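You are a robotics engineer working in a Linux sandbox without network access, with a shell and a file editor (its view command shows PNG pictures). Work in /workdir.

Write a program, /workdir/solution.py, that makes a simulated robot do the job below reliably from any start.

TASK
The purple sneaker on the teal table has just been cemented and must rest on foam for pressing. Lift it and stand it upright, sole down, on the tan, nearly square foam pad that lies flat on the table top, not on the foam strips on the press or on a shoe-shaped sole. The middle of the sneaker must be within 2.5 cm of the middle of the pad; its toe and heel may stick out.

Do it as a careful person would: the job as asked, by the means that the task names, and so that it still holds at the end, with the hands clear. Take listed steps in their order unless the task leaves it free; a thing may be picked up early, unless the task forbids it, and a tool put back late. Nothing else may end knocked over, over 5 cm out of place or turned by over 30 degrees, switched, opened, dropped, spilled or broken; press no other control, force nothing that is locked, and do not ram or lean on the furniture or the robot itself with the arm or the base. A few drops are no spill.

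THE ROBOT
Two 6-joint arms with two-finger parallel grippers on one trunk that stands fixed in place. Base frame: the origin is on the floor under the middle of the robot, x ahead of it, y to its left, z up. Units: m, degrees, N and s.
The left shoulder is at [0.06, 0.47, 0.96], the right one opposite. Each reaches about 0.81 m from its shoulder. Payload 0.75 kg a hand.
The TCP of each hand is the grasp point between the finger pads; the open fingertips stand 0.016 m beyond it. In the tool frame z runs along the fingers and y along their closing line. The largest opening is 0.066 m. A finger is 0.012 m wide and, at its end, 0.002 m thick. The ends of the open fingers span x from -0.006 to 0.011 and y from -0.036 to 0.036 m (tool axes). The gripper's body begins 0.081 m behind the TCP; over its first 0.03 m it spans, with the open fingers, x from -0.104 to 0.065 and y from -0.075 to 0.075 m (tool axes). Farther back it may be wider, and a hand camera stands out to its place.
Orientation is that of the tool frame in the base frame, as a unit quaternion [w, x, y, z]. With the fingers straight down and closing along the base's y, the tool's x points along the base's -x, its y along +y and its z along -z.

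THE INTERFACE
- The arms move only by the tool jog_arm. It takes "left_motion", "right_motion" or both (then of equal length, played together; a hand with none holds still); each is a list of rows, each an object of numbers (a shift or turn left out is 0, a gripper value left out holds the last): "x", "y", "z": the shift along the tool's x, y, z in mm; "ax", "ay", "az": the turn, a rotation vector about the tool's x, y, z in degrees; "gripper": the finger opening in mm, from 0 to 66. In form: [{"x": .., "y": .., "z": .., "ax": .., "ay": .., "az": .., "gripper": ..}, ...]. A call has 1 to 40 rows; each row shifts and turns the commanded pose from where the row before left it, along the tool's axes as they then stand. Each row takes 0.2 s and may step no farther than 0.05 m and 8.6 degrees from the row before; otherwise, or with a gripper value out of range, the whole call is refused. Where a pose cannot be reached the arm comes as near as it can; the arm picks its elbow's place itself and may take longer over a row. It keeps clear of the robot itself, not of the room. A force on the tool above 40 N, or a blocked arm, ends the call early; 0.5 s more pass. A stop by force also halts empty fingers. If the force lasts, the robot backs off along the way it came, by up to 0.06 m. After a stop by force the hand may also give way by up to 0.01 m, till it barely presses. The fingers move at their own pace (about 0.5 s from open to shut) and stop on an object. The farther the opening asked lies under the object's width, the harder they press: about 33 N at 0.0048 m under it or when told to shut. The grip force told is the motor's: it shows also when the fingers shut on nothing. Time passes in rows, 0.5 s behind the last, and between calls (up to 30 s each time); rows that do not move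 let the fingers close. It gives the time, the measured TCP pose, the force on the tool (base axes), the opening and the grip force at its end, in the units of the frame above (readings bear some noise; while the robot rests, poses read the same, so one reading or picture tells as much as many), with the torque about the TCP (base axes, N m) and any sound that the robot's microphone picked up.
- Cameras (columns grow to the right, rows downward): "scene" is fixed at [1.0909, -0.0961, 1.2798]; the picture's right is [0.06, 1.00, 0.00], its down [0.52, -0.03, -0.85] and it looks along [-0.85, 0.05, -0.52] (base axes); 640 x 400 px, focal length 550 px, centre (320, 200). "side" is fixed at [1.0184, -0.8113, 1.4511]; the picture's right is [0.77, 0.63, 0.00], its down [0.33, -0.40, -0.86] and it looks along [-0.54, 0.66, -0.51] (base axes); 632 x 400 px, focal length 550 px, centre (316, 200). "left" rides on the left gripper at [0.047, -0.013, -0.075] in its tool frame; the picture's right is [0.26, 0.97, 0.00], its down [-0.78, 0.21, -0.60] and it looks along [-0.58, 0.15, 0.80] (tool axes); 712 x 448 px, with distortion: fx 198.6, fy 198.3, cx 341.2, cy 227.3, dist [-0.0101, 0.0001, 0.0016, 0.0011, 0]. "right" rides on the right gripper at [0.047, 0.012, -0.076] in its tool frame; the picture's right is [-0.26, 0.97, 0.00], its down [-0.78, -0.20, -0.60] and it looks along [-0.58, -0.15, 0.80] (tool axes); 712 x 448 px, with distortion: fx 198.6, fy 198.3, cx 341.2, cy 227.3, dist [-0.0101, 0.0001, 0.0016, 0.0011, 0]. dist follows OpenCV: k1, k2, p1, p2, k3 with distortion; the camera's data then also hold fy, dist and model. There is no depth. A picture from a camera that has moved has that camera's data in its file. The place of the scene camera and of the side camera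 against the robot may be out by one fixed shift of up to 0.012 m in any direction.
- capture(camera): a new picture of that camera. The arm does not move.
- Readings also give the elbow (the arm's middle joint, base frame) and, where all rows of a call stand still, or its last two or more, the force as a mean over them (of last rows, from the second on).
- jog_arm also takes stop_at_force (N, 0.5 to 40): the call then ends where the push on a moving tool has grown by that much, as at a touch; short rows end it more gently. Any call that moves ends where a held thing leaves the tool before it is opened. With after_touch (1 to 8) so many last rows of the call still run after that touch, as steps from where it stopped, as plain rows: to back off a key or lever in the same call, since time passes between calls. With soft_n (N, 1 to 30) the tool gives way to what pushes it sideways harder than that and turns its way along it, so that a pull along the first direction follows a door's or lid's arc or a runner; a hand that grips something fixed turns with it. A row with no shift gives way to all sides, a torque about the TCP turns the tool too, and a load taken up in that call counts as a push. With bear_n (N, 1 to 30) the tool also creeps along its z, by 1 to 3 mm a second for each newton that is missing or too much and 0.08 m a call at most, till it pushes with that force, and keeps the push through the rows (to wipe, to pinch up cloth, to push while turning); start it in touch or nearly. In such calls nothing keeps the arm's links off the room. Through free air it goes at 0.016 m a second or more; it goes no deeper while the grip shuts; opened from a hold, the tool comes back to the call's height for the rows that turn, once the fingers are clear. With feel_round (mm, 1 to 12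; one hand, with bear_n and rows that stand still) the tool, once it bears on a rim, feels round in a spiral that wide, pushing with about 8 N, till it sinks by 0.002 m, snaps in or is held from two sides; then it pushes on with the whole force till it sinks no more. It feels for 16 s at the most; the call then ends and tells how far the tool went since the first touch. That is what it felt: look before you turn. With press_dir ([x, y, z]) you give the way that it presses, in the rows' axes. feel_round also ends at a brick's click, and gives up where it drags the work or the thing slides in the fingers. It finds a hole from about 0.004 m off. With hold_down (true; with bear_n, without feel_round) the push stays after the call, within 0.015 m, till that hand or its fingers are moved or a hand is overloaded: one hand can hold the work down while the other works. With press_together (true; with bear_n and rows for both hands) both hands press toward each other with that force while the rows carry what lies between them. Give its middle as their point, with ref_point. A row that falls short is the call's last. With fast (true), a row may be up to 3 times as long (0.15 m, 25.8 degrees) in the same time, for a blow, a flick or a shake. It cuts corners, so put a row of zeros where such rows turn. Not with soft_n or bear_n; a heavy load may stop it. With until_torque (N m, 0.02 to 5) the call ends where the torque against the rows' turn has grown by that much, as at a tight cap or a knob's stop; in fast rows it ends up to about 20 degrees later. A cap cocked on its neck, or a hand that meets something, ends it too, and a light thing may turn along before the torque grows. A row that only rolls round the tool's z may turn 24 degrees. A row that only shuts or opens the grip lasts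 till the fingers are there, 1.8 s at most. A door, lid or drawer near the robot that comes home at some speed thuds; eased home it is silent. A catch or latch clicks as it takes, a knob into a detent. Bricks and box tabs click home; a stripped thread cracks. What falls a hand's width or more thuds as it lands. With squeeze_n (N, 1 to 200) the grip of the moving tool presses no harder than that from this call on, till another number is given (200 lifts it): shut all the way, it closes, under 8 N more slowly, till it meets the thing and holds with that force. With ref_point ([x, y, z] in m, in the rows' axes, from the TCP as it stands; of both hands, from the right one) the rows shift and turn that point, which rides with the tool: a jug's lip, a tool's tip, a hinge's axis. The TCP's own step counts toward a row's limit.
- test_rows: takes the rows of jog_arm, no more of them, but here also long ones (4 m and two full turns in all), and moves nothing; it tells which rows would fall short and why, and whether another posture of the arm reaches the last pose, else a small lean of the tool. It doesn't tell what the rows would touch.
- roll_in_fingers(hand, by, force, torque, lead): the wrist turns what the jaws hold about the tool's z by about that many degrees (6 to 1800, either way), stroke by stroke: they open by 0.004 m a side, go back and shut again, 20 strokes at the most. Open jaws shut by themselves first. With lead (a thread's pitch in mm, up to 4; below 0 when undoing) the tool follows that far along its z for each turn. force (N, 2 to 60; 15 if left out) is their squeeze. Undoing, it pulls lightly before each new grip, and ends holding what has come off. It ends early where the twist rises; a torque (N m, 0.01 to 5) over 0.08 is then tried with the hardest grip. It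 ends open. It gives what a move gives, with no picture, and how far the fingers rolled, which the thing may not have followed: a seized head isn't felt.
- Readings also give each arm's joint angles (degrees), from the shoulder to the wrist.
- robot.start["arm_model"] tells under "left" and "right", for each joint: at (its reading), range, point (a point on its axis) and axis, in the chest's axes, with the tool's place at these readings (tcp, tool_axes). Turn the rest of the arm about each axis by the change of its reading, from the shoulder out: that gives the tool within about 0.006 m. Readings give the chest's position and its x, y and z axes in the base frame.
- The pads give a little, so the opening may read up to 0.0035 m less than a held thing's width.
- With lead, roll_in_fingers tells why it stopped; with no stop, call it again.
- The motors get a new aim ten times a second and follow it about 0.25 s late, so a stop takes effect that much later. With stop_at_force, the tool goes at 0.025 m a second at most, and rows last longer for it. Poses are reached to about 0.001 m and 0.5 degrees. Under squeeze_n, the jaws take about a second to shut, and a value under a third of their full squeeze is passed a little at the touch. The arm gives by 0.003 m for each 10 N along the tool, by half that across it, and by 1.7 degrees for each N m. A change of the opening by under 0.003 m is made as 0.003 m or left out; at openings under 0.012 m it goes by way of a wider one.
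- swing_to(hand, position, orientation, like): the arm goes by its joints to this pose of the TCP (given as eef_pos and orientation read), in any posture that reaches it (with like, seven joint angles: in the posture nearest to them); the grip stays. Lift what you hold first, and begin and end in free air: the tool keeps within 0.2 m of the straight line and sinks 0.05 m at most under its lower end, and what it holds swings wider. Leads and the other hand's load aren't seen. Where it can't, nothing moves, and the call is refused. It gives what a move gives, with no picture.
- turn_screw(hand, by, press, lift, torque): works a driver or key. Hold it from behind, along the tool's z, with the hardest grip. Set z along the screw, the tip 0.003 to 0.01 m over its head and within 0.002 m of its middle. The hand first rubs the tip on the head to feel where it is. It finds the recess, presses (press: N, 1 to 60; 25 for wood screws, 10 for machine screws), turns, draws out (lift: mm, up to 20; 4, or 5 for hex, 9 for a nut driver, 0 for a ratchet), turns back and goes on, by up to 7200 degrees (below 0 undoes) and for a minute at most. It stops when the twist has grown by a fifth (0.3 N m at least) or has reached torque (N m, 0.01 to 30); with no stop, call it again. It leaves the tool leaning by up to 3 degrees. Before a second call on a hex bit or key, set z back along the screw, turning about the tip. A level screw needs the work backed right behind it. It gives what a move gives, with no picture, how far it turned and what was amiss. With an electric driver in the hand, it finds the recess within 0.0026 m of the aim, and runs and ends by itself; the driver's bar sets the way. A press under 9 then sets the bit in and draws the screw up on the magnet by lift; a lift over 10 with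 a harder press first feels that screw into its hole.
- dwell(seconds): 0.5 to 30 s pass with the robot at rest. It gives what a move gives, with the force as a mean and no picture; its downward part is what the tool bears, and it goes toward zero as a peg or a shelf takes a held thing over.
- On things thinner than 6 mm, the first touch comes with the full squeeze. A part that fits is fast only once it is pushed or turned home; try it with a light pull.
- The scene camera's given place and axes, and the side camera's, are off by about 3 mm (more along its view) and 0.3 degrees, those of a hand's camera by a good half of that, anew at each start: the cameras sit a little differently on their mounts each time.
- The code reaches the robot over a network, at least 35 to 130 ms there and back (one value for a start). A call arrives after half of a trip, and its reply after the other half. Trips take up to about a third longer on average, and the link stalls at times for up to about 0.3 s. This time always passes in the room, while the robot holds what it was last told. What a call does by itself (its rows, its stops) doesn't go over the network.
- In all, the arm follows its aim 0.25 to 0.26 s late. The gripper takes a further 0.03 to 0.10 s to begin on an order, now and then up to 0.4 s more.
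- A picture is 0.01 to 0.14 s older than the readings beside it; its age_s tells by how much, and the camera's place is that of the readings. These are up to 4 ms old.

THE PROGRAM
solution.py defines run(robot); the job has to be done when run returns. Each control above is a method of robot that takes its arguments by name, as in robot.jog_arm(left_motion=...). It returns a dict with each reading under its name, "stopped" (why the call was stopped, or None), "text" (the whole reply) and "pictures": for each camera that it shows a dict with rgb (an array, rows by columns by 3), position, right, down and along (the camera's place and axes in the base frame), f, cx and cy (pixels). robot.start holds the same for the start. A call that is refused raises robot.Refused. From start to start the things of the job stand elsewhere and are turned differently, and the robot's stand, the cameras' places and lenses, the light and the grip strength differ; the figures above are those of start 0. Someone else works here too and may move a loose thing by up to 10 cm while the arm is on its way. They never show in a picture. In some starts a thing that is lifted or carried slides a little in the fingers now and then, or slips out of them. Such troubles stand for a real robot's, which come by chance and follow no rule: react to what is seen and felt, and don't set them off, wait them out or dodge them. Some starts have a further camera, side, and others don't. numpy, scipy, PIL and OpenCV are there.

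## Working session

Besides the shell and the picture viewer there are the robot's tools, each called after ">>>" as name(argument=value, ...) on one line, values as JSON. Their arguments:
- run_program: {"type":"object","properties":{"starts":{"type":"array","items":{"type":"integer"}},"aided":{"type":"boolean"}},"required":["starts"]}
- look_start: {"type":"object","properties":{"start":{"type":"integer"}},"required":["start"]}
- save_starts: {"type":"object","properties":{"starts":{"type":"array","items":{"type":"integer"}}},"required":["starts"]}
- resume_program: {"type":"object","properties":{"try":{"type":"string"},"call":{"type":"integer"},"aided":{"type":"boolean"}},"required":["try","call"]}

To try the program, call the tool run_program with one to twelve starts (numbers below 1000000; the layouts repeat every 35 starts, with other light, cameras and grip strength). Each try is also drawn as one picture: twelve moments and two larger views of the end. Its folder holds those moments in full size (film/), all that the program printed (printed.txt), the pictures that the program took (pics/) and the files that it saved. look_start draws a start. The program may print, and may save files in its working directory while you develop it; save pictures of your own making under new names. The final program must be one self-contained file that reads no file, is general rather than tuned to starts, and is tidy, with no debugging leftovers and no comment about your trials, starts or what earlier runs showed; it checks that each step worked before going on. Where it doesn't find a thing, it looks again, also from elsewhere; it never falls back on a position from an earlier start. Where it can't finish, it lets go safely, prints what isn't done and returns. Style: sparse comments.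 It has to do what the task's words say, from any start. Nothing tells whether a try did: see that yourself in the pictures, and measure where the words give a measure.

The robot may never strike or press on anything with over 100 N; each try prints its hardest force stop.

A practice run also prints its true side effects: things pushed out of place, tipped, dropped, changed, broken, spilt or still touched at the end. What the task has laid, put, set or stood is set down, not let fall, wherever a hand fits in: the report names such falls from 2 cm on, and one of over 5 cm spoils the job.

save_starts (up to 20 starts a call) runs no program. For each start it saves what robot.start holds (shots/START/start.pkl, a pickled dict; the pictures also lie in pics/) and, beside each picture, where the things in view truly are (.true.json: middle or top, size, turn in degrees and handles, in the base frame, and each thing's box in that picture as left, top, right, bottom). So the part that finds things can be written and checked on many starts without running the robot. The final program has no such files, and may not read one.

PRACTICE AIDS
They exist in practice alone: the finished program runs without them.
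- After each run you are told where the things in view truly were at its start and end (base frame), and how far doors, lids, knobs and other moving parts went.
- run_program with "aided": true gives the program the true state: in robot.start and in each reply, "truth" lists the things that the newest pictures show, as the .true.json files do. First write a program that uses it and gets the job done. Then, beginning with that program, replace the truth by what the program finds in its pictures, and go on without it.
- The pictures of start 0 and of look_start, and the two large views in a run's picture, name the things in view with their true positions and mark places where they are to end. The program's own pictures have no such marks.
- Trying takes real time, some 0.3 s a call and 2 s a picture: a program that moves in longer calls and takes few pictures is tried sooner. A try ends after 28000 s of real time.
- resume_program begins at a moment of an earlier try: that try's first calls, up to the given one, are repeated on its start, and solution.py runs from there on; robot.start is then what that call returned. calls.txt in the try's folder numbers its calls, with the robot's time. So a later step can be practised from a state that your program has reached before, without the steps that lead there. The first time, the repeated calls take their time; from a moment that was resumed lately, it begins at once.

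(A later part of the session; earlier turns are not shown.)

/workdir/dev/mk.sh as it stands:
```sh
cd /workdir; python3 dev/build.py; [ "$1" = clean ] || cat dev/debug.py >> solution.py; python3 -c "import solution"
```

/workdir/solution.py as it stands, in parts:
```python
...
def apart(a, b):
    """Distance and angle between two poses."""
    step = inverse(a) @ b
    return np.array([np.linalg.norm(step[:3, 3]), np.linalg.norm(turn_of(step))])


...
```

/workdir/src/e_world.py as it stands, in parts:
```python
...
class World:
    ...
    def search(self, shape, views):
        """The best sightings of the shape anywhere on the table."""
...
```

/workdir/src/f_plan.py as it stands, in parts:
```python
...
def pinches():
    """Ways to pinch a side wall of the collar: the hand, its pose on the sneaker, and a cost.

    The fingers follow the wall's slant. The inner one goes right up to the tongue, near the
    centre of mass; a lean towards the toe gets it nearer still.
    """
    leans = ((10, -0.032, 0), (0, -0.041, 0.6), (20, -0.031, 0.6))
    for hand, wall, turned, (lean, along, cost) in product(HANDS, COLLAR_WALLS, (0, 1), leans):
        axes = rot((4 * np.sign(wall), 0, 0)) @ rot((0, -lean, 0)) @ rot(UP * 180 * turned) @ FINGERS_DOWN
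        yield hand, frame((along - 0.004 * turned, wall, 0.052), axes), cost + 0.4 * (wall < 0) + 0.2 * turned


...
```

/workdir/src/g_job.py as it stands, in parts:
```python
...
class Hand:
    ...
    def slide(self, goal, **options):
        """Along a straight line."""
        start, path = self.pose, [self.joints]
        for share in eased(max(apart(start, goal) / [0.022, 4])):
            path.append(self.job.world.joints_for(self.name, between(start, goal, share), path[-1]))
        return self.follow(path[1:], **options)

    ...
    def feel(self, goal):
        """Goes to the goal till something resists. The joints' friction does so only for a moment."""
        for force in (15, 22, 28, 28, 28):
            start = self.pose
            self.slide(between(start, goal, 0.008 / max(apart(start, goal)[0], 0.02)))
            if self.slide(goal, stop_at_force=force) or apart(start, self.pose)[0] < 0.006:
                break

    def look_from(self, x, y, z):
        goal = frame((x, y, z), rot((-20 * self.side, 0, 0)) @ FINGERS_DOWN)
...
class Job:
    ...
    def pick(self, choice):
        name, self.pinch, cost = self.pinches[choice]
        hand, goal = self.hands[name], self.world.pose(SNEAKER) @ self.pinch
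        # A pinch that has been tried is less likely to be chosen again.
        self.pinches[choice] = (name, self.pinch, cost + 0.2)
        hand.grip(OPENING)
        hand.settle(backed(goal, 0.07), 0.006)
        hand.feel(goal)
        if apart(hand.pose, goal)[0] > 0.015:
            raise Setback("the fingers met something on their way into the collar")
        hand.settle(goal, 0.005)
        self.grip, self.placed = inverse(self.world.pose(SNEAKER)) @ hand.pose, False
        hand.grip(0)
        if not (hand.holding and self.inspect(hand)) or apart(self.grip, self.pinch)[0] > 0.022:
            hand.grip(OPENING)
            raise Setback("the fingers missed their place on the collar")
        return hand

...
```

View /workdir/runs/015_start52/film.png

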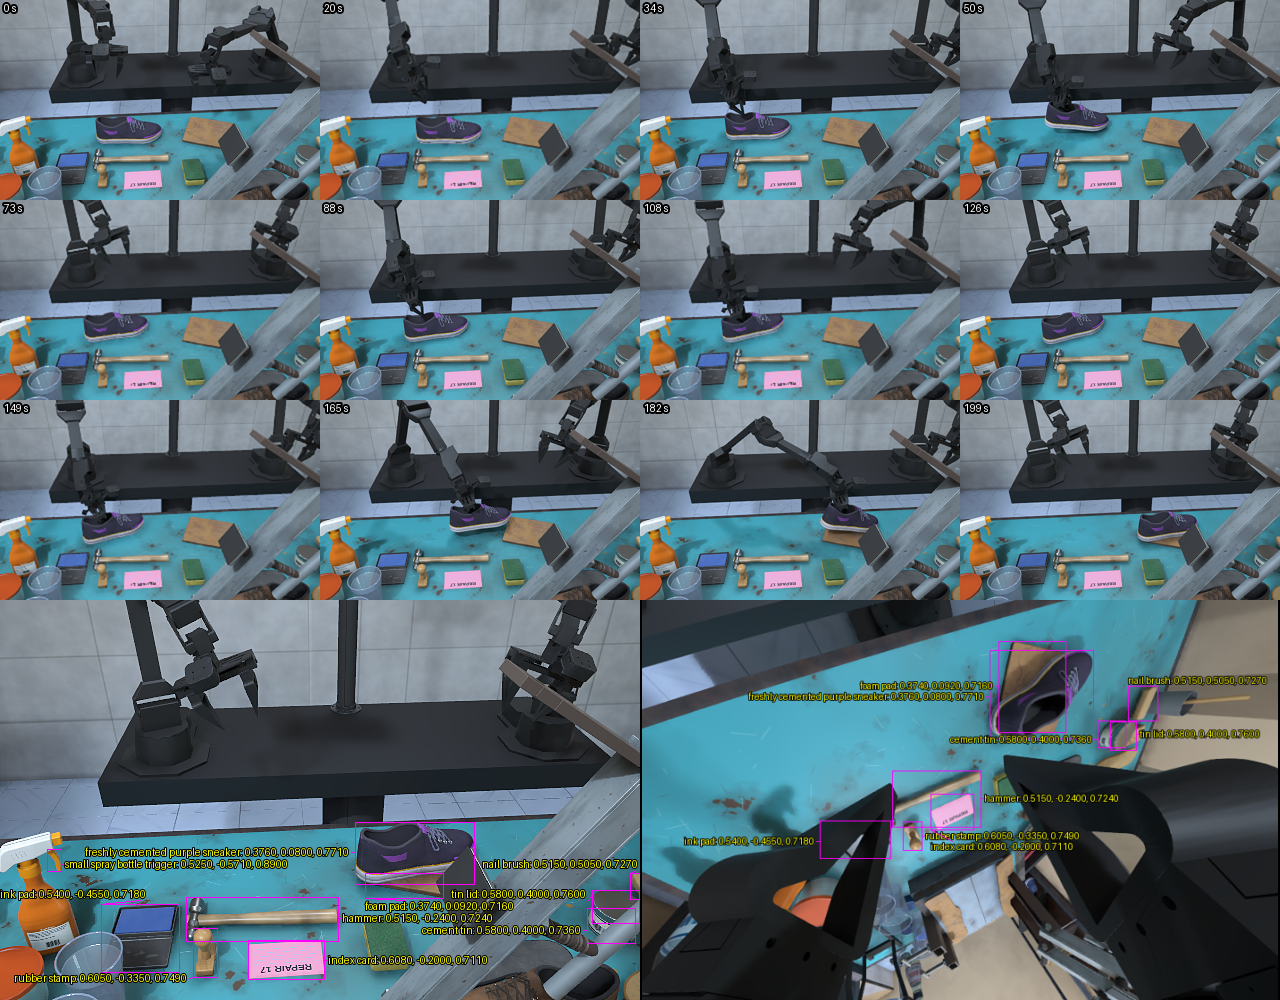

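```bash
cd /workdir && cat > dev/picks.py <<'EOF'
import glob,re,sys
rows=[]
for n in sys.argv[1:]:
  for d in sorted(glob.glob(f'runs/{n}_*')):
    try: L=open(d+'/debug.txt').read().split('\n')
    except: continue
    cur=None;plan=None;on=False
    for l in L:
        if l.startswith('PLAN'): plan=l.split('->')[0][5:]
        if ' grip 0 ' in l:
            cur=dict(run=d[5:],plan=plan,w=re.search(r' w ([\d.]+) f ([\d.]+)',l).groups(),dips=[],z=[],x=[]); rows.append(cur); on=True
        if l.startswith('SET'): on=False
        if l.startswith('Try') and cur: cur['try']=l[14:50]
        if l.startswith('HELD') and on:
            cur['dips'].append(round(float(re.search(r'toe down (\S+)',l).group(1))))
            g=re.search(r'grip \[([^\]]*)\]',l).group(1).split(); cur['z'].append(round(float(g[2]))); cur['x'].append(round(float(g[0])))
for r in sorted(rows,key=lambda r:(r['plan'].split('lean')[1],r['plan'],float(r['w'][1]))):
    print(r['plan'].replace('turned','t').replace('wall ',''),r['run'],'w %.1f f %s'%(1000*float(r['w'][0]),r['w'][1]),'x',r['x'][:1],'z',r['z'][:2],max(r['z'] or [0]),'dips',r['dips'],r.get('try',''))
EOF
python3 dev/picks.py 014 015
```

```text
left 0.028 t True lean 11  015_start58 w 4.6 f 33.0 x [-38] z [49, 47] 49 dips [0, 1, 1, -1, 2, 1, 0] 
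left 0.028 t True lean 11  014_start37 w 4.4 f 33.3 x [-37] z [52, 64] 72 dips [1, 6, 7, 6] 
left 0.028 t True lean 11  015_start62 w 5.5 f 33.3 x [-36] z [50, 53] 55 dips [1, 2, 4, 3, 7, 8] 
right -0.033 t False lean 11  014_start40 w 4.8 f 26.2 x [-41] z [49, 47] 49 dips [1, 2, 2, 3, 2, 2, 1, 5] 
right -0.033 t False lean 11  014_start54 w 4.6 f 28.5 x [-32] z [57, 53] 57 dips [-1, 2, 5, 5] 
right -0.033 t False lean 11  014_start54 w 4.1 f 29.2 x [-36] z [51, 88] 88 dips [0, 3] the sneaker has slid in the fingers
right -0.033 t False lean 11  014_start38 w 4.1 f 30.9 x [-35] z [47, 50] 50 dips [-1, 1, 0, 0] 
right -0.033 t False lean 11  014_start38 w 4.6 f 31.4 x [-36] z [47, 47] 54 dips [0, 1, -2, -1, -1, 1] 
right -0.033 t False lean 11  015_start62 w 3.8 f 32.7 x [-36] z [52, 49] 52 dips [-1, 0, 6, 4, 5] 
right -0.033 t False lean 11  014_start44 w 4.2 f 32.8 x [-35] z [71, 49] 71 dips [5, 2, 3, 3, 4, 4, 4, 3] 
right -0.033 t False lean 11  015_start55 w 4.0 f 33.0 x [-39] z [52, 52] 53 dips [0, 1, 2, 1] 
right -0.033 t False lean 11  015_start61 w 4.0 f 33.2 x [-35] z [52, 50] 52 dips [-1, 0, 1, 0] 
right 0.028 t False lean 11  014_start41 w 4.4 f 22.5 x [-34] z [57, 52] 57 dips [-2, 1, 1, 1, 1] 
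right 0.028 t False lean 11  015_start56 w 3.9 f 25.8 x [-38] z [51, 50] 51 dips [0, 0, 1, 3, 3, 5, 5] 
right 0.028 t False lean 11  014_start35 w 4.1 f 27.6 x [-42] z [47, 51] 59 dips [0, 0, 1, 2, 2, 1, 2, 2] 
right 0.028 t False lean 11  015_start57 w 4.2 f 32.4 x [-35] z [52, 53] 53 dips [-1, -1, 0, -1, 0] 
right 0.028 t False lean 11  014_start53 w 4.2 f 32.7 x [-34] z [51, 52] 54 dips [1, 0, 1, 2, 2, 2, 1] 
right 0.028 t False lean 11  015_start48 w 4.3 f 32.9 x [-35] z [51, 53] 55 dips [-1, -1, 0, 3, 3, 2, 3, 3, 4] 
right 0.028 t False lean 11  014_start37 w 4.6 f 33.0 x [-31] z [50, 50] 50 dips [0, 3, 4, 3] 
right 0.028 t False lean 11  015_start48 w 4.3 f 33.1 x [-35] z [49, 85] 85 dips [0, 4] the sneaker has slid in the fingers
right 0.028 t False lean 11  015_start60 w 4.4 f 33.3 x [-34] z [54, 52] 54 dips [-2, -1, 0, 0, 0, 0] 
right 0.028 t False lean 11  014_start46 w 4.3 f 33.4 x [-37] z [40, 42] 53 dips [2, 3, 1, 1, 1, 0] 
right 0.028 t False lean 11  015_start58 w 3.9 f 33.5 x [-37] z [50, 48] 50 dips [0, 0, 0, 1, 0, 1] 
right -0.033 t False lean 20  014_start42 w 10.9 f 23.2 x [-31] z [53, 51] 57 dips [-1, 6, 7, 7, 7, 7, 7, 7] 
right -0.033 t False lean 20  014_start39 w 8.4 f 32.4 x [-32] z [51, 51] 51 dips [0, 2, 3, 4, 4, 4, 4, 4, 5] 
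right -0.033 t False lean 20  015_start50 w 10.3 f 32.6 x [-34] z [53, 51] 53 dips [-2, 0, 1, 1, 1, 1, 2, 1] 
right 0.028 t False lean 20  015_start49 w 5.0 f 19.9 x [-35] z [49, 52] 52 dips [0, 0, -1, -1, 0, 0, 3, 3] 
right 0.028 t False lean 20  015_start49 w 8.2 f 20.0 x [-32] z [53, 49] 53 dips [0, 17] the sneaker has slid in the fingers
right 0.028 t False lean 20  015_start49 w 7.4 f 20.2 x [-31] z [51, 50] 51 dips [0, 18] the sneaker has slid in the fingers
right 0.028 t False lean 20  015_start49 w 6.5 f 20.3 x [-34] z [53, 49] 53 dips [-1, 17] the sneaker has slid in the fingers
right 0.028 t False lean 20  015_start52 w 9.6 f 22.7 x [-32] z [52, 50] 52 dips [0, 16] the sneaker has slid in the fingers
right 0.028 t False lean 20  015_start52 w 8.3 f 22.8 x [-35] z [51, 48] 51 dips [0, 13] the sneaker has slid in the fingers
right 0.028 t False lean 20  015_start52 w 9.1 f 23.5 x [-31] z [51, 53] 53 dips [0, 1, 1, 1, 1, 2, 2, 3, 14] 
right 0.028 t False lean 20  014_start51 w 4.0 f 30.4 x [-33] z [50, 49] 51 dips [0, 2, 1, 1, 0, 1, 1, 1] 
right 0.028 t False lean 20  015_start45 w 4.8 f 33.0 x [-34] z [50, 52] 52 dips [-1, 0, 1, 2, 2, 2, 2, 2] 
left -0.033 t True lean 4  015_start55 w 4.0 f 32.3 x [-44] z [51, 50] 53 dips [0, 1, 0, 5, 5, 5, 5] 
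left -0.033 t True lean 4  015_start61 w 4.3 f 32.5 x [-45] z [52, 54] 57 dips [1, -1, 0, 0, 0, 0, 1, -1] 
left -0.033 t True lean 4  014_start46 w 4.1 f 33.1 x [-44] z [47, 52] 57 dips [0, 2, 2, 2, 1, 1] 
left 0.028 t True lean 4  014_start41 w 4.9 f 21.8 x [-46] z [48, 52] 52 dips [0, 1, 1, 2, 4, 3, 3] 
left 0.028 t True lean 4  015_start56 w 4.4 f 25.7 x [-47] z [51, 51] 52 dips [-5, 0, 3, 3, 3] 
left 0.028 t True lean 4  014_start54 w 4.6 f 28.5 x [-46] z [51, 82] 82 dips [0, 3] the sneaker has slid in the fingers
left 0.028 t True lean 4  014_start54 w 4.6 f 28.9 x [-47] z [49, 93] 93 dips [1, 0] the sneaker has slid in the fingers
left 0.028 t True lean 4  014_start54 w 4.9 f 29.6 x [-46] z [52, 54] 56 dips [0, 2, 1, 3, 3, 3, 5, 6] 
left 0.028 t True lean 4  014_start38 w 4.4 f 30.9 x [-42] z [44, 52] 55 dips [2, 1, 4, 5, 6, 6, 6, 6] 
left 0.028 t True lean 4  014_start37 w 4.6 f 32.8 x [-46] z [54, 52] 54 dips [2, 3, 5, 9, 9, 10, 13] the sneaker has slid in the fingers
left 0.028 t True lean 4  014_start53 w 4.6 f 33.1 x [-46] z [49, 55] 58 dips [-1, 0, 1, 0, 0, 0] 
left 0.028 t True lean 4  015_start57 w 4.5 f 33.2 x [-46] z [49, 52] 52 dips [-4, -1, 0, 1, 0, -1] 
left 0.028 t True lean 4  015_start60 w 4.4 f 33.2 x [-45] z [51, 51] 53 dips [-3, -1, 1, 1, 1] 
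```

```bash
cd /workdir && export OMP_NUM_THREADS=1 OPENBLAS_NUM_THREADS=1 && python3 - <<'EOF'
p='src/f_plan.py'; s=open(p).read()
s=s.replace('(20, -0.031, 0.6))','(20, -0.035, 0.8))')
open(p,'w').write(s)
p='src/g_job.py'; s=open(p).read()
s=s.replace('cost + 0.2)','cost + 0.5)')
s=s.replace('''            if self.slide(goal, stop_at_force=force) or apart(start, self.pose)[0] < 0.006:
                break
''','''            self.slide(goal, stop_at_force=force)
            if min(apart(start, self.pose)[0], apart(self.pose, goal)[0]) < 0.007:
                break
''')
open(p,'w').write(s)
EOF
bash dev/mk.sh && cat >> solution.py <<'EOF'
_init = Job.__init__
def init(self, robot):
    robot.start['pictures'].pop('side', None); _init(self, robot)
Job.__init__ = init
EOF
grep -n "def feel" -A 10 solution.py; cat shots/3/pics/*side*.json | head -30 >/dev/null; grep -h "fuse sneaker" runs/01[345]*/debug.txt | grep -v scene | wc -l;  for d in runs/01[345]*; do n=$(grep "fuse sneaker" $d/debug.txt | grep -vc scene); [ $n -gt 0 ] && echo $d $n; done
```

```text
722:    def feel(self, goal):
723-        """Goes to the goal till something resists. The joints' friction does so only for a moment."""
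724-        for force in (15, 22, 28, 28, 28):
725-            start = self.pose
726-            self.slide(between(start, goal, 0.008 / max(apart(start, goal)[0], 0.02)))
727-            self.slide(goal, stop_at_force=force)
728-            if min(apart(start, self.pose)[0], apart(self.pose, goal)[0]) < 0.007:
729-                break
730-
731-    def look_from(self, x, y, z):
732-        goal = frame((x, y, z), rot((-20 * self.side, 0, 0)) @ FINGERS_DOWN)
39
runs/013_start0 1
runs/014_start38 38
```

>>> run_program(starts=[38,49,52,35,42,63,64,65,66,67,68,69], aided=true)

```text
start 38: the program ran to its end; ended at 119 s after 96 calls; force stops 0; side effects: none; picture: runs/016_start38/film.png
truly, at the start (base frame, m): freshly cemented purple sneaker middle [0.282, -0.228, 0.759], turned 90.0 degrees; foam pad middle [0.325, 0.299, 0.716], turned 151.0 degrees; hammer middle [0.515, -0.14, 0.724], turned -92.0 degrees; tin lid middle [0.58, 0.5, 0.76], turned -100.0 degrees; index card middle [0.608, -0.1, 0.711], turned -90.0 degrees; cement tin middle [0.58, 0.5, 0.736], turned -100.0 degrees; rubber stamp middle [0.605, -0.235, 0.749], turned -180.0 degrees; black rubber sole middle [0.644, 0.26, 0.714], turned -90.0 degrees; sponge middle [0.6, 0.075, 0.726]; ink pad middle [0.54, -0.355, 0.718], turned -90.0 degrees; nail brush middle [0.515, 0.605, 0.727], turned 170.0 degrees; brown soleless shoe middle [0.751, 0.27, 0.75], turned -89.0 degrees; sanding block middle [0.625, 0.605, 0.723], turned 90.0 degrees; plastic cup middle [0.685, -0.385, 0.77], turned 90.0 degrees; glue brush middle [0.54, 0.727, 0.802], turned 91.0 degrees; brush pot middle [0.54, 0.7, 0.755], turned 90.0 degrees
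truly, at the end (base frame, m): freshly cemented purple sneaker middle [0.322, 0.296, 0.771], turned 95.0 degrees; foam pad middle [0.325, 0.299, 0.716], turned 151.0 degrees; small spray bottle trigger middle [0.525, -0.471, 0.89], turned to -0.0 degrees (shut 0.0, open 20.0); hammer middle [0.515, -0.14, 0.724], turned -92.0 degrees; ink pad middle [0.54, -0.355, 0.718], turned -90.0 degrees; small spray bottle middle [0.535, -0.5, 0.822], turned -70.0 degrees; rubber stamp middle [0.605, -0.235, 0.749], turned -180.0 degrees; tin lid middle [0.58, 0.5, 0.76], turned -100.0 degrees; black rubber sole middle [0.644, 0.26, 0.714], turned -90.0 degrees
truly, parts that move: small spray bottle trigger turns from 0 (shut) to 20 (open) degrees: -0 at the start, -0 to -0 on the way, -0 at the end
PLAN right wall -0.033 turned False lean 11 -> [300.  40.] yaw 91 final False
PLAN right wall -0.033 turned False lean 11 -> [300.  40.] yaw 91 final False
PLAN left wall 0.028 turned True lean 4 -> [320.1 304.4] yaw 91 final True
PLAN left wall 0.028 turned True lean 4 -> [321. 305.] yaw 95 final True
Done: the sneaker stands on the pad, 2 mm from its middle.

start 49: the program ran to its end; ended at 116 s after 88 calls; force stops 0; side effects: none; picture: runs/016_start49/film.png
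truly, at the start (base frame, m): freshly cemented purple sneaker middle [0.299, -0.195, 0.759], turned 90.0 degrees; foam pad middle [0.332, 0.148, 0.716], turned 178.0 degrees; hammer middle [0.565, -0.19, 0.724], turned -92.0 degrees; small spray bottle trigger middle [0.575, -0.521, 0.89], turned to -0.0 degrees (shut 0.0, open 20.0); ink pad middle [0.59, -0.405, 0.718], turned -90.0 degrees; rubber stamp middle [0.655, -0.285, 0.749], turned -180.0 degrees; sponge middle [0.65, 0.025, 0.726]; index card middle [0.658, -0.15, 0.711], turned -90.0 degrees
truly, at the end (base frame, m): freshly cemented purple sneaker middle [0.338, 0.141, 0.771], turned 85.0 degrees; foam pad middle [0.332, 0.148, 0.716], turned 178.0 degrees; hammer middle [0.565, -0.19, 0.724], turned -92.0 degrees; small spray bottle trigger middle [0.575, -0.521, 0.89], turned to -0.0 degrees (shut 0.0, open 20.0); rubber stamp middle [0.655, -0.285, 0.749], turned -180.0 degrees; index card middle [0.658, -0.15, 0.711], turned -90.0 degrees; sponge middle [0.65, 0.025, 0.726]
truly, parts that move: small spray bottle trigger turns from 0 (shut) to 20 (open) degrees: -0 at the start, -0 to -0 on the way, -0 at the end
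PLAN right wall 0.028 turned False lean 20 -> [330.7 142.1] yaw 90 final True
PLAN right wall 0.028 turned False lean 20 -> [334.3 143.7] yaw 90 final True
PLAN right wall 0.028 turned False lean 20 -> [334.2 144.5] yaw 85 final True
Done: the sneaker stands on the pad, 8 mm from its middle.

start 52: the program ran to its end; ended at 79 s after 60 calls; force stops 0; side effects: none; picture: runs/016_start52/film.png
truly, at the start (base frame, m): freshly cemented purple sneaker middle [0.37, -0.249, 0.759], turned 90.0 degrees; foam pad middle [0.375, 0.091, 0.716], turned 159.0 degrees; sponge middle [0.6, -0.025, 0.726]; small spray bottle trigger middle [0.525, -0.571, 0.89], turned to -0.0 degrees (shut 0.0, open 20.0); hammer middle [0.515, -0.24, 0.724], turned -92.0 degrees; black rubber sole middle [0.644, 0.16, 0.714], turned -90.0 degrees; rubber stamp middle [0.605, -0.335, 0.749], turned -180.0 degrees; ink pad middle [0.54, -0.455, 0.718], turned -90.0 degrees; index card middle [0.608, -0.2, 0.711], turned -90.0 degrees; small spray bottle middle [0.535, -0.6, 0.822], turned -70.0 degrees; plastic cup middle [0.685, -0.485, 0.77], turned 90.0 degrees; brown soleless shoe middle [0.751, 0.17, 0.75], turned -89.0 degrees; tin lid middle [0.58, 0.4, 0.76], turned -100.0 degrees; cement tin middle [0.58, 0.4, 0.736], turned -100.0 degrees
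truly, at the end (base frame, m): freshly cemented purple sneaker middle [0.373, 0.09, 0.771], turned 96.0 degrees; foam pad middle [0.375, 0.091, 0.716], turned 159.0 degrees; hammer middle [0.515, -0.24, 0.724], turned -92.0 degrees; tin lid middle [0.58, 0.4, 0.76], turned -100.0 degrees; small spray bottle trigger middle [0.525, -0.571, 0.89], turned to -0.0 degrees (shut 0.0, open 20.0); cement tin middle [0.58, 0.4, 0.736], turned -100.0 degrees; rubber stamp middle [0.605, -0.335, 0.749], turned -180.0 degrees; nail brush middle [0.515, 0.505, 0.727], turned 170.0 degrees; ink pad middle [0.54, -0.455, 0.718], turned -90.0 degrees; index card middle [0.608, -0.2, 0.711], turned -90.0 degrees
truly, parts that move: small spray bottle trigger turns from 0 (shut) to 20 (open) degrees: -0 at the start, -0 to -0 on the way, -0 at the end
PLAN right wall 0.028 turned False lean 20 -> [377.8  94.5] yaw 90 final True
PLAN right wall 0.028 turned False lean 20 -> [375.6  92.7] yaw 95 final True
Done: the sneaker stands on the pad, 2 mm from its middle.

start 35: the program ran to its end; ended at 69 s after 62 calls; force stops 0; side effects: none; picture: runs/016_start35/film.png
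truly, at the start (base frame, m): freshly cemented purple sneaker middle [0.52, -0.165, 0.759], turned 135.0 degrees; foam pad middle [0.307, 0.114, 0.716], turned 86.0 degrees; sponge middle [0.583, 0.265, 0.726]; black rubber sole middle [0.483, 0.427, 0.714], turned -45.0 degrees; index card middle [0.713, 0.147, 0.711], turned -45.0 degrees
truly, at the end (base frame, m): freshly cemented purple sneaker middle [0.541, -0.109, 0.759], turned 139.0 degrees; foam pad middle [0.307, 0.114, 0.716], turned 86.0 degrees; black rubber sole middle [0.483, 0.427, 0.714], turned -45.0 degrees; tin lid middle [0.269, 0.552, 0.76], turned -55.0 degrees; sponge middle [0.583, 0.265, 0.726]; cement tin middle [0.269, 0.552, 0.736], turned -55.0 degrees
truly, parts that move: rear press beam turns from 0 (shut) to 122 (open) degrees: 122 at the start, 122 to 122 on the way, 122 at the end; small spray bottle trigger turns from 0 (shut) to 20 (open) degrees: -0 at the start, -0 to -0 on the way, -0 at the end; rear press screw turns from 0 (shut) to 2520 (open) degrees: -0 at the start, -0 to -0 on the way, -0 at the end
PLAN right wall 0.028 turned False lean 11 -> [303.1 117.3] yaw 105 final True
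Trying again: no arm can bring the sneaker to the pad
Trying again: no arm can bring the sneaker to the pad
Trying again: no arm can bring the sneaker to the pad
Trying again: no arm can bring the sneaker to the pad
Trying again: no arm can bring the sneaker to the pad
Trying again: no arm can bring the sneaker to the pad
Trying again: no arm can bring the sneaker to the pad
Trying again: no arm can bring the sneaker to the pad
Trying again: no arm can bring the sneaker to the pad
Trying again: no arm can bring the sneaker to the pad
Trying again: no arm can bring the sneaker to the pad
Trying again: no arm can bring the sneaker to the pad
Trying again: no arm can bring the sneaker to the pad
Trying again: no arm can bring the sneaker to the pad
Trying again: no arm can bring the sneaker to the pad
Trying again: no arm can bring the sneaker to the pad
Not done: the sneaker doesn't stand on the middle of the pad; no arm can bring the sneaker to the pad

start 42: the program ran to its end; ended at 79 s after 58 calls; force stops 0; side effects: none; picture: runs/016_start42/film.png
truly, at the start (base frame, m): freshly cemented purple sneaker middle [0.264, -0.245, 0.759], turned 90.0 degrees; foam pad middle [0.368, 0.134, 0.716], turned 125.0 degrees; hammer middle [0.515, -0.24, 0.724], turned -92.0 degrees; rubber stamp middle [0.605, -0.335, 0.749], turned -180.0 degrees; small spray bottle trigger middle [0.525, -0.571, 0.89], turned to -0.0 degrees (shut 0.0, open 20.0); ink pad middle [0.54, -0.455, 0.718], turned -90.0 degrees; index card middle [0.608, -0.2, 0.711], turned -90.0 degrees; plastic cup middle [0.685, -0.485, 0.77], turned 90.0 degrees; sponge middle [0.6, -0.025, 0.726]; small spray bottle middle [0.535, -0.6, 0.822], turned -70.0 degrees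; black rubber sole middle [0.644, 0.16, 0.714], turned -90.0 degrees; tin lid middle [0.58, 0.4, 0.76], turned -100.0 degrees; lid middle [0.665, -0.63, 0.776], turned 90.0 degrees; cement tin middle [0.58, 0.4, 0.736], turned -100.0 degrees; plastic cup middle [0.8, -0.485, 0.77], turned 90.0 degrees; brown soleless shoe middle [0.751, 0.17, 0.75], turned -89.0 degrees
truly, at the end (base frame, m): freshly cemented purple sneaker middle [0.377, 0.133, 0.771], turned 64.0 degrees; foam pad middle [0.368, 0.134, 0.716], turned 125.0 degrees; hammer middle [0.515, -0.24, 0.724], turned -92.0 degrees; small spray bottle trigger middle [0.525, -0.571, 0.89], turned to -0.0 degrees (shut 0.0, open 20.0); tin lid middle [0.58, 0.4, 0.76], turned -100.0 degrees; rubber stamp middle [0.605, -0.335, 0.749], turned -180.0 degrees; cement tin middle [0.58, 0.4, 0.736], turned -100.0 degrees; ink pad middle [0.54, -0.455, 0.718], turned -90.0 degrees; nail brush middle [0.515, 0.505, 0.727], turned 170.0 degrees; index card middle [0.608, -0.2, 0.711], turned -90.0 degrees
truly, parts that move: small spray bottle trigger turns from 0 (shut) to 20 (open) degrees: -0 at the start, -0 to -0 on the way, -0 at the end
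PLAN right wall -0.033 turned False lean 20 -> [365.  135.1] yaw 60 final True
PLAN right wall -0.033 turned False lean 20 -> [369.1 137.2] yaw 68 final True
Done: the sneaker stands on the pad, 9 mm from its middle.

start 63: the program ran to its end; ended at 100 s after 76 calls; force stops 0; side effects: none; picture: runs/016_start63/film.png
truly, at the start (base frame, m): freshly cemented purple sneaker middle [0.281, -0.148, 0.759], turned 90.0 degrees; foam pad middle [0.29, 0.163, 0.716], turned -22.0 degrees; hammer middle [0.465, -0.19, 0.724], turned -92.0 degrees; rubber stamp middle [0.555, -0.285, 0.749], turned -180.0 degrees; index card middle [0.558, -0.15, 0.711], turned -90.0 degrees; sponge middle [0.55, 0.025, 0.726]; small spray bottle trigger middle [0.475, -0.521, 0.89], turned to -0.0 degrees (shut 0.0, open 20.0); ink pad middle [0.49, -0.405, 0.718], turned -90.0 degrees; black rubber sole middle [0.594, 0.21, 0.714], turned -90.0 degrees; plastic cup middle [0.635, -0.435, 0.77], turned 90.0 degrees; tin lid middle [0.53, 0.45, 0.76], turned -100.0 degrees
truly, at the end (base frame, m): freshly cemented purple sneaker middle [0.292, 0.162, 0.771], turned 60.0 degrees; foam pad middle [0.29, 0.163, 0.716], turned -22.0 degrees; small spray bottle trigger middle [0.475, -0.521, 0.89], turned to -0.0 degrees (shut 0.0, open 20.0); hammer middle [0.465, -0.19, 0.724], turned -92.0 degrees; ink pad middle [0.49, -0.405, 0.718], turned -90.0 degrees; rubber stamp middle [0.555, -0.285, 0.749], turned -180.0 degrees; tin lid middle [0.53, 0.45, 0.76], turned -100.0 degrees; small spray bottle middle [0.485, -0.55, 0.822], turned -70.0 degrees; cement tin middle [0.53, 0.45, 0.736], turned -100.0 degrees; index card middle [0.558, -0.15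, 0.711], turned -90.0 degrees; black rubber sole middle [0.594, 0.21, 0.714], turned -90.0 degrees; plastic cup middle [0.635, -0.435, 0.77], turned 90.0 degrees; nail brush middle [0.465, 0.555, 0.727], turned 170.0 degrees
truly, parts that move: small spray bottle trigger turns from 0 (shut) to 20 (open) degrees: -0 at the start, -0 to -0 on the way, -0 at the end
PLAN right wall -0.033 turned False lean 20 -> [291.5 171.3] yaw 70 final True
PLAN right wall -0.033 turned False lean 20 -> [293.5 169.7] yaw 61 final True
PLAN right wall -0.033 turned False lean 20 -> [293.6 169.3] yaw 61 final True
Done: the sneaker stands on the pad, 6 mm from its middle.

start 64: the program ran to its end; ended at 95 s after 70 calls; force stops 0; side effects: none; picture: runs/016_start64/film.png
truly, at the start (base frame, m): freshly cemented purple sneaker middle [0.295, -0.249, 0.759], turned 90.0 degrees; foam pad middle [0.268, 0.166, 0.716], turned 176.0 degrees; small spray bottle trigger middle [0.475, -0.521, 0.89], turned to -0.0 degrees (shut 0.0, open 20.0); rubber stamp middle [0.555, -0.285, 0.749], turned -180.0 degrees; hammer middle [0.465, -0.19, 0.724], turned -92.0 degrees; ink pad middle [0.49, -0.405, 0.718], turned -90.0 degrees; plastic cup middle [0.635, -0.435, 0.77], turned 90.0 degrees; small spray bottle middle [0.485, -0.55, 0.822], turned -70.0 degrees; index card middle [0.558, -0.15, 0.711], turned -90.0 degrees; sponge middle [0.55, 0.025, 0.726]; lid middle [0.615, -0.58, 0.776], turned 90.0 degrees; plastic cup middle [0.75, -0.435, 0.77], turned 90.0 degrees; tub middle [0.615, -0.58, 0.744], turned 90.0 degrees; black rubber sole middle [0.594, 0.21, 0.714], turned -90.0 degrees; lid middle [0.49, -0.72, 0.903], turned -90.0 degrees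; drinking water bottle middle [0.49, -0.72, 0.809], turned -90.0 degrees
truly, at the end (base frame, m): freshly cemented purple sneaker middle [0.257, 0.166, 0.771], turned 67.0 degrees; foam pad middle [0.268, 0.166, 0.716], turned 176.0 degrees; small spray bottle trigger middle [0.475, -0.521, 0.89], turned to -0.0 degrees (shut 0.0, open 20.0); hammer middle [0.465, -0.19, 0.724], turned -92.0 degrees; rubber stamp middle [0.555, -0.285, 0.749], turned -180.0 degrees; ink pad middle [0.49, -0.405, 0.718], turned -90.0 degrees; tin lid middle [0.53, 0.45, 0.76], turned -100.0 degrees; cement tin middle [0.53, 0.45, 0.736], turned -100.0 degrees; small spray bottle middle [0.485, -0.55, 0.822], turned -70.0 degrees; black rubber sole middle [0.594, 0.21, 0.714], turned -90.0 degrees; index card middle [0.558, -0.15, 0.711], turned -90.0 degrees; nail brush middle [0.465, 0.555, 0.727], turned 170.0 degrees; plastic cup middle [0.635, -0.435, 0.77], turned 90.0 degrees
truly, parts that move: small spray bottle trigger turns from 0 (shut) to 20 (open) degrees: -0 at the start, -0 to -0 on the way, -0 at the end
PLAN right wall -0.033 turned False lean 20 -> [269.  173.6] yaw 70 final True
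PLAN right wall -0.033 turned False lean 20 -> [269.5 170. ] yaw 73 final True
PLAN right wall -0.033 turned False lean 20 -> [271.6 168.8] yaw 69 final True
Done: the sneaker stands on the pad, 10 mm from its middle.

start 65: the program ran to its end; ended at 111 s after 93 calls; force stops 0; side effects: none; picture: runs/016_start65/film.png
truly, at the start (base frame, m): freshly cemented purple sneaker middle [0.273, -0.146, 0.759], turned 90.0 degrees; foam pad middle [0.363, 0.24, 0.716], turned 67.0 degrees; tin lid middle [0.53, 0.45, 0.76], turned -100.0 degrees; cement tin middle [0.53, 0.45, 0.736], turned -100.0 degrees; black rubber sole middle [0.594, 0.21, 0.714], turned -90.0 degrees; nail brush middle [0.465, 0.555, 0.727], turned 170.0 degrees; brown soleless shoe middle [0.701, 0.22, 0.75], turned -89.0 degrees; sponge middle [0.55, 0.025, 0.726]; hammer middle [0.465, -0.19, 0.724], turned -92.0 degrees; glue brush middle [0.49, 0.677, 0.802], turned 91.0 degrees; brush pot middle [0.49, 0.65, 0.755], turned 90.0 degrees; brown rubber sole middle [0.681, 0.52, 0.714], turned -90.0 degrees; index card middle [0.558, -0.15, 0.711], turned -90.0 degrees
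truly, at the end (base frame, m): freshly cemented purple sneaker middle [0.363, 0.237, 0.771], turned 95.0 degrees; foam pad middle [0.363, 0.24, 0.716], turned 66.0 degrees; small spray bottle trigger middle [0.475, -0.521, 0.89], turned to -0.0 degrees (shut 0.0, open 20.0); hammer middle [0.465, -0.19, 0.724], turned -92.0 degrees; rubber stamp middle [0.555, -0.285, 0.749], turned -180.0 degrees; ink pad middle [0.49, -0.405, 0.718], turned -90.0 degrees; tin lid middle [0.53, 0.45, 0.76], turned -100.0 degrees; cement tin middle [0.53, 0.45, 0.736], turned -100.0 degrees; small spray bottle middle [0.485, -0.55, 0.822], turned -70.0 degrees; index card middle [0.558, -0.15, 0.711], turned -90.0 degrees; black rubber sole middle [0.594, 0.21, 0.714], turned -90.0 degrees; nail brush middle [0.465, 0.555, 0.727], turned 170.0 degrees; plastic cup middle [0.635, -0.435, 0.77], turned 90.0 degrees
truly, parts that move: small spray bottle trigger turns from 0 (shut) to 20 (open) degrees: -0 at the start, -0 to -0 on the way, -0 at the end
PLAN right wall -0.033 turned False lean 11 -> [300.  20.] yaw 90 final False
PLAN right wall -0.033 turned False lean 11 -> [300.  20.] yaw 91 final False
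PLAN left wall 0.028 turned True lean 4 -> [360.9 238.2] yaw 92 final True
PLAN left wall 0.028 turned True lean 4 -> [359.4 238.6] yaw 96 final True
Done: the sneaker stands on the pad, 4 mm from its middle.

start 66: the program ran to its end; ended at 118 s after 93 calls; force stops 0; side effects: none; picture: runs/016_start66/film.png
truly, at the start (base frame, m): freshly cemented purple sneaker middle [0.397, -0.227, 0.759], turned 90.0 degrees; foam pad middle [0.327, 0.301, 0.716], turned 94.0 degrees; hammer middle [0.515, -0.14, 0.724], turned -92.0 degrees; sponge middle [0.6, 0.075, 0.726]; index card middle [0.608, -0.1, 0.711], turned -90.0 degrees; rubber stamp middle [0.605, -0.235, 0.749], turned -180.0 degrees; black rubber sole middle [0.644, 0.26, 0.714], turned -90.0 degrees; ink pad middle [0.54, -0.355, 0.718], turned -90.0 degrees; small spray bottle trigger middle [0.525, -0.471, 0.89], turned to -0.0 degrees (shut 0.0, open 20.0); tin lid middle [0.58, 0.5, 0.76], turned -100.0 degrees
truly, at the end (base frame, m): freshly cemented purple sneaker middle [0.327, 0.297, 0.771], turned 101.0 degrees; foam pad middle [0.327, 0.301, 0.716], turned 94.0 degrees; small spray bottle trigger middle [0.525, -0.471, 0.89], turned to -0.0 degrees (shut 0.0, open 20.0); hammer middle [0.515, -0.14, 0.724], turned -92.0 degrees; ink pad middle [0.54, -0.355, 0.718], turned -90.0 degrees; small spray bottle middle [0.535, -0.5, 0.822], turned -70.0 degrees; rubber stamp middle [0.605, -0.235, 0.749], turned -180.0 degrees; tin lid middle [0.58, 0.5, 0.76], turned -100.0 degrees
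truly, parts that move: small spray bottle trigger turns from 0 (shut) to 20 (open) degrees: -0 at the start, -0 to -0 on the way, -0 at the end
PLAN right wall 0.028 turned False lean 11 -> [320.  60.] yaw 90 final False
PLAN right wall 0.028 turned False lean 11 -> [320.  60.] yaw 95 final False
PLAN left wall 0.028 turned True lean 4 -> [325.4 301.5] yaw 96 final True
PLAN left wall 0.028 turned True lean 4 -> [325.8 299.1] yaw 101 final True
Done: the sneaker stands on the pad, 5 mm from its middle.

start 67: the program ran to its end; ended at 184 s after 143 calls; force stops 0; side effects: none; picture: runs/016_start67/film.png
truly, at the start (base frame, m): freshly cemented purple sneaker middle [0.297, -0.2, 0.759], turned 90.0 degrees; foam pad middle [0.3, 0.207, 0.716], turned 154.0 degrees; black rubber sole middle [0.644, 0.21, 0.714], turned -90.0 degrees; sponge middle [0.6, 0.025, 0.726]; hammer middle [0.515, -0.19, 0.724], turned -92.0 degrees; tin lid middle [0.58, 0.45, 0.76], turned -100.0 degrees; cement tin middle [0.58, 0.45, 0.736], turned -100.0 degrees; index card middle [0.608, -0.15, 0.711], turned -90.0 degrees; brown soleless shoe middle [0.751, 0.22, 0.75], turned -89.0 degrees; rubber stamp middle [0.605, -0.285, 0.749], turned -180.0 degrees; nail brush middle [0.515, 0.555, 0.727], turned 170.0 degrees; ink pad middle [0.54, -0.405, 0.718], turned -90.0 degrees
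truly, at the end (base frame, m): freshly cemented purple sneaker middle [0.295, 0.204, 0.771], turned 91.0 degrees; foam pad middle [0.296, 0.213, 0.716], turned 151.0 degrees; small spray bottle trigger middle [0.525, -0.521, 0.89], turned to -0.0 degrees (shut 0.0, open 20.0); hammer middle [0.515, -0.19, 0.724], turned -92.0 degrees; ink pad middle [0.54, -0.405, 0.718], turned -90.0 degrees; tin lid middle [0.58, 0.45, 0.76], turned -100.0 degrees; rubber stamp middle [0.605, -0.285, 0.749], turned -180.0 degrees; small spray bottle middle [0.535, -0.55, 0.822], turned -70.0 degrees; cement tin middle [0.58, 0.45, 0.736], turned -100.0 degrees
truly, parts that move: small spray bottle trigger turns from 0 (shut) to 20 (open) degrees: -0 at the start, -0 to -0 on the way, -0 at the end
PLAN right wall 0.028 turned False lean 11 -> [380.  60.] yaw 45 final False
PLAN right wall -0.033 turned False lean 11 -> [380.  60.] yaw 45 final False
PLAN right wall -0.033 turned False lean 11 -> [400.  60.] yaw 46 final False
Trying again: the sneaker has slid in the fingers
PLAN right wall -0.033 turned False lean 11 -> [380.  60.] yaw 46 final False
PLAN right wall -0.033 turned False lean 11 -> [380.  60.] yaw 47 final False
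PLAN left wall 0.028 turned True lean 11 -> [298.6 210.3] yaw 88 final True
PLAN left wall 0.028 turned True lean 11 -> [299.  209.5] yaw 91 final True
Done: the sneaker stands on the pad, 7 mm from its middle.

start 68: the program ran to its end; ended at 198 s after 158 calls; force stops 0; side effects: none; picture: runs/016_start68/film.png
truly, at the start (base frame, m): freshly cemented purple sneaker middle [0.371, -0.228, 0.759], turned 90.0 degrees; foam pad middle [0.411, 0.174, 0.716], turned -96.0 degrees; black rubber sole middle [0.644, 0.16, 0.714], turned -90.0 degrees; sponge middle [0.6, -0.025, 0.726]; tin lid middle [0.58, 0.4, 0.76], turned -100.0 degrees; cement tin middle [0.58, 0.4, 0.736], turned -100.0 degrees; hammer middle [0.515, -0.24, 0.724], turned -92.0 degrees; index card middle [0.608, -0.2, 0.711], turned -90.0 degrees; brown soleless shoe middle [0.751, 0.17, 0.75], turned -89.0 degrees; nail brush middle [0.515, 0.505, 0.727], turned 170.0 degrees; rubber stamp middle [0.605, -0.335, 0.749], turned -180.0 degrees
truly, at the end (base frame, m): freshly cemented purple sneaker middle [0.406, 0.174, 0.771], turned 100.0 degrees; foam pad middle [0.411, 0.175, 0.716], turned -96.0 degrees; hammer middle [0.515, -0.24, 0.724], turned -92.0 degrees; small spray bottle trigger middle [0.525, -0.571, 0.89], turned to -0.0 degrees (shut 0.0, open 20.0); tin lid middle [0.58, 0.4, 0.76], turned -100.0 degrees; rubber stamp middle [0.605, -0.335, 0.749], turned -180.0 degrees; cement tin middle [0.58, 0.4, 0.736], turned -100.0 degrees; ink pad middle [0.54, -0.455, 0.718], turned -90.0 degrees; nail brush middle [0.515, 0.505, 0.727], turned 170.0 degrees; index card middle [0.608, -0.2, 0.711], turned -90.0 degrees
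truly, parts that move: small spray bottle trigger turns from 0 (shut) to 20 (open) degrees: -0 at the start, -0 to -0 on the way, -0 at the end
PLAN right wall 0.028 turned False lean 11 -> [300.  80.] yaw 90 final False
PLAN right wall 0.028 turned False lean 11 -> [300. 100.] yaw 94 final False
PLAN left wall 0.028 turned True lean 11 -> [411.8 170. ] yaw 103 final True
Trying again: the fingers missed their place on the collar
PLAN left wall 0.028 turned True lean 4 -> [411.7 170.1] yaw 119 final True
Trying again: the fingers missed their place on the collar
PLAN left wall 0.028 turned True lean 11 -> [412.8 170.6] yaw 103 final True
PLAN left wall 0.028 turned True lean 11 -> [413.3 170.5] yaw 98 final True
Done: the sneaker stands on the pad, 5 mm from its middle.

start 69: the program ran to its end; ended at 77 s after 59 calls; force stops 0; side effects: none; picture: runs/016_start69/film.png
truly, at the start (base frame, m): freshly cemented purple sneaker middle [0.331, -0.229, 0.759], turned 90.0 degrees; foam pad middle [0.329, 0.098, 0.716], turned 62.0 degrees; hammer middle [0.465, -0.24, 0.724], turned -92.0 degrees; rubber stamp middle [0.555, -0.335, 0.749], turned -180.0 degrees; index card middle [0.558, -0.2, 0.711], turned -90.0 degrees; small spray bottle trigger middle [0.475, -0.571, 0.89], turned to -0.0 degrees (shut 0.0, open 20.0); ink pad middle [0.49, -0.455, 0.718], turned -90.0 degrees; sponge middle [0.55, -0.025, 0.726]; plastic cup middle [0.635, -0.485, 0.77], turned 90.0 degrees; small spray bottle middle [0.485, -0.6, 0.822], turned -70.0 degrees; black rubber sole middle [0.594, 0.16, 0.714], turned -90.0 degrees; plastic cup middle [0.75, -0.485, 0.77], turned 90.0 degrees; lid middle [0.615, -0.63, 0.776], turned 90.0 degrees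; brown soleless shoe middle [0.701, 0.17, 0.75], turned -89.0 degrees; tub middle [0.615, -0.63, 0.744], turned 90.0 degrees
truly, at the end (base frame, m): freshly cemented purple sneaker middle [0.34, 0.096, 0.771], turned 88.0 degrees; foam pad middle [0.329, 0.098, 0.716], turned 62.0 degrees; hammer middle [0.465, -0.24, 0.724], turned -92.0 degrees; tin lid middle [0.53, 0.4, 0.76], turned -100.0 degrees; small spray bottle trigger middle [0.475, -0.571, 0.89], turned to -0.0 degrees (shut 0.0, open 20.0); cement tin middle [0.53, 0.4, 0.736], turned -100.0 degrees; rubber stamp middle [0.555, -0.335, 0.749], turned -180.0 degrees; ink pad middle [0.49, -0.455, 0.718], turned -90.0 degrees; nail brush middle [0.465, 0.505, 0.727], turned 170.0 degrees; index card middle [0.558, -0.2, 0.711], turned -90.0 degrees; black rubber sole middle [0.594, 0.16, 0.714], turned -90.0 degrees; small spray bottle middle [0.485, -0.6, 0.822], turned -70.0 degrees
truly, parts that move: small spray bottle trigger turns from 0 (shut) to 20 (open) degrees: -0 at the start, -0 to -0 on the way, -0 at the end
PLAN right wall 0.028 turned False lean 11 -> [323.5 104.6] yaw 80 final True
PLAN right wall 0.028 turned False lean 11 -> [327.1 102.5] yaw 85 final True
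Done: the sneaker stands on the pad, 12 mm from its middle.
```

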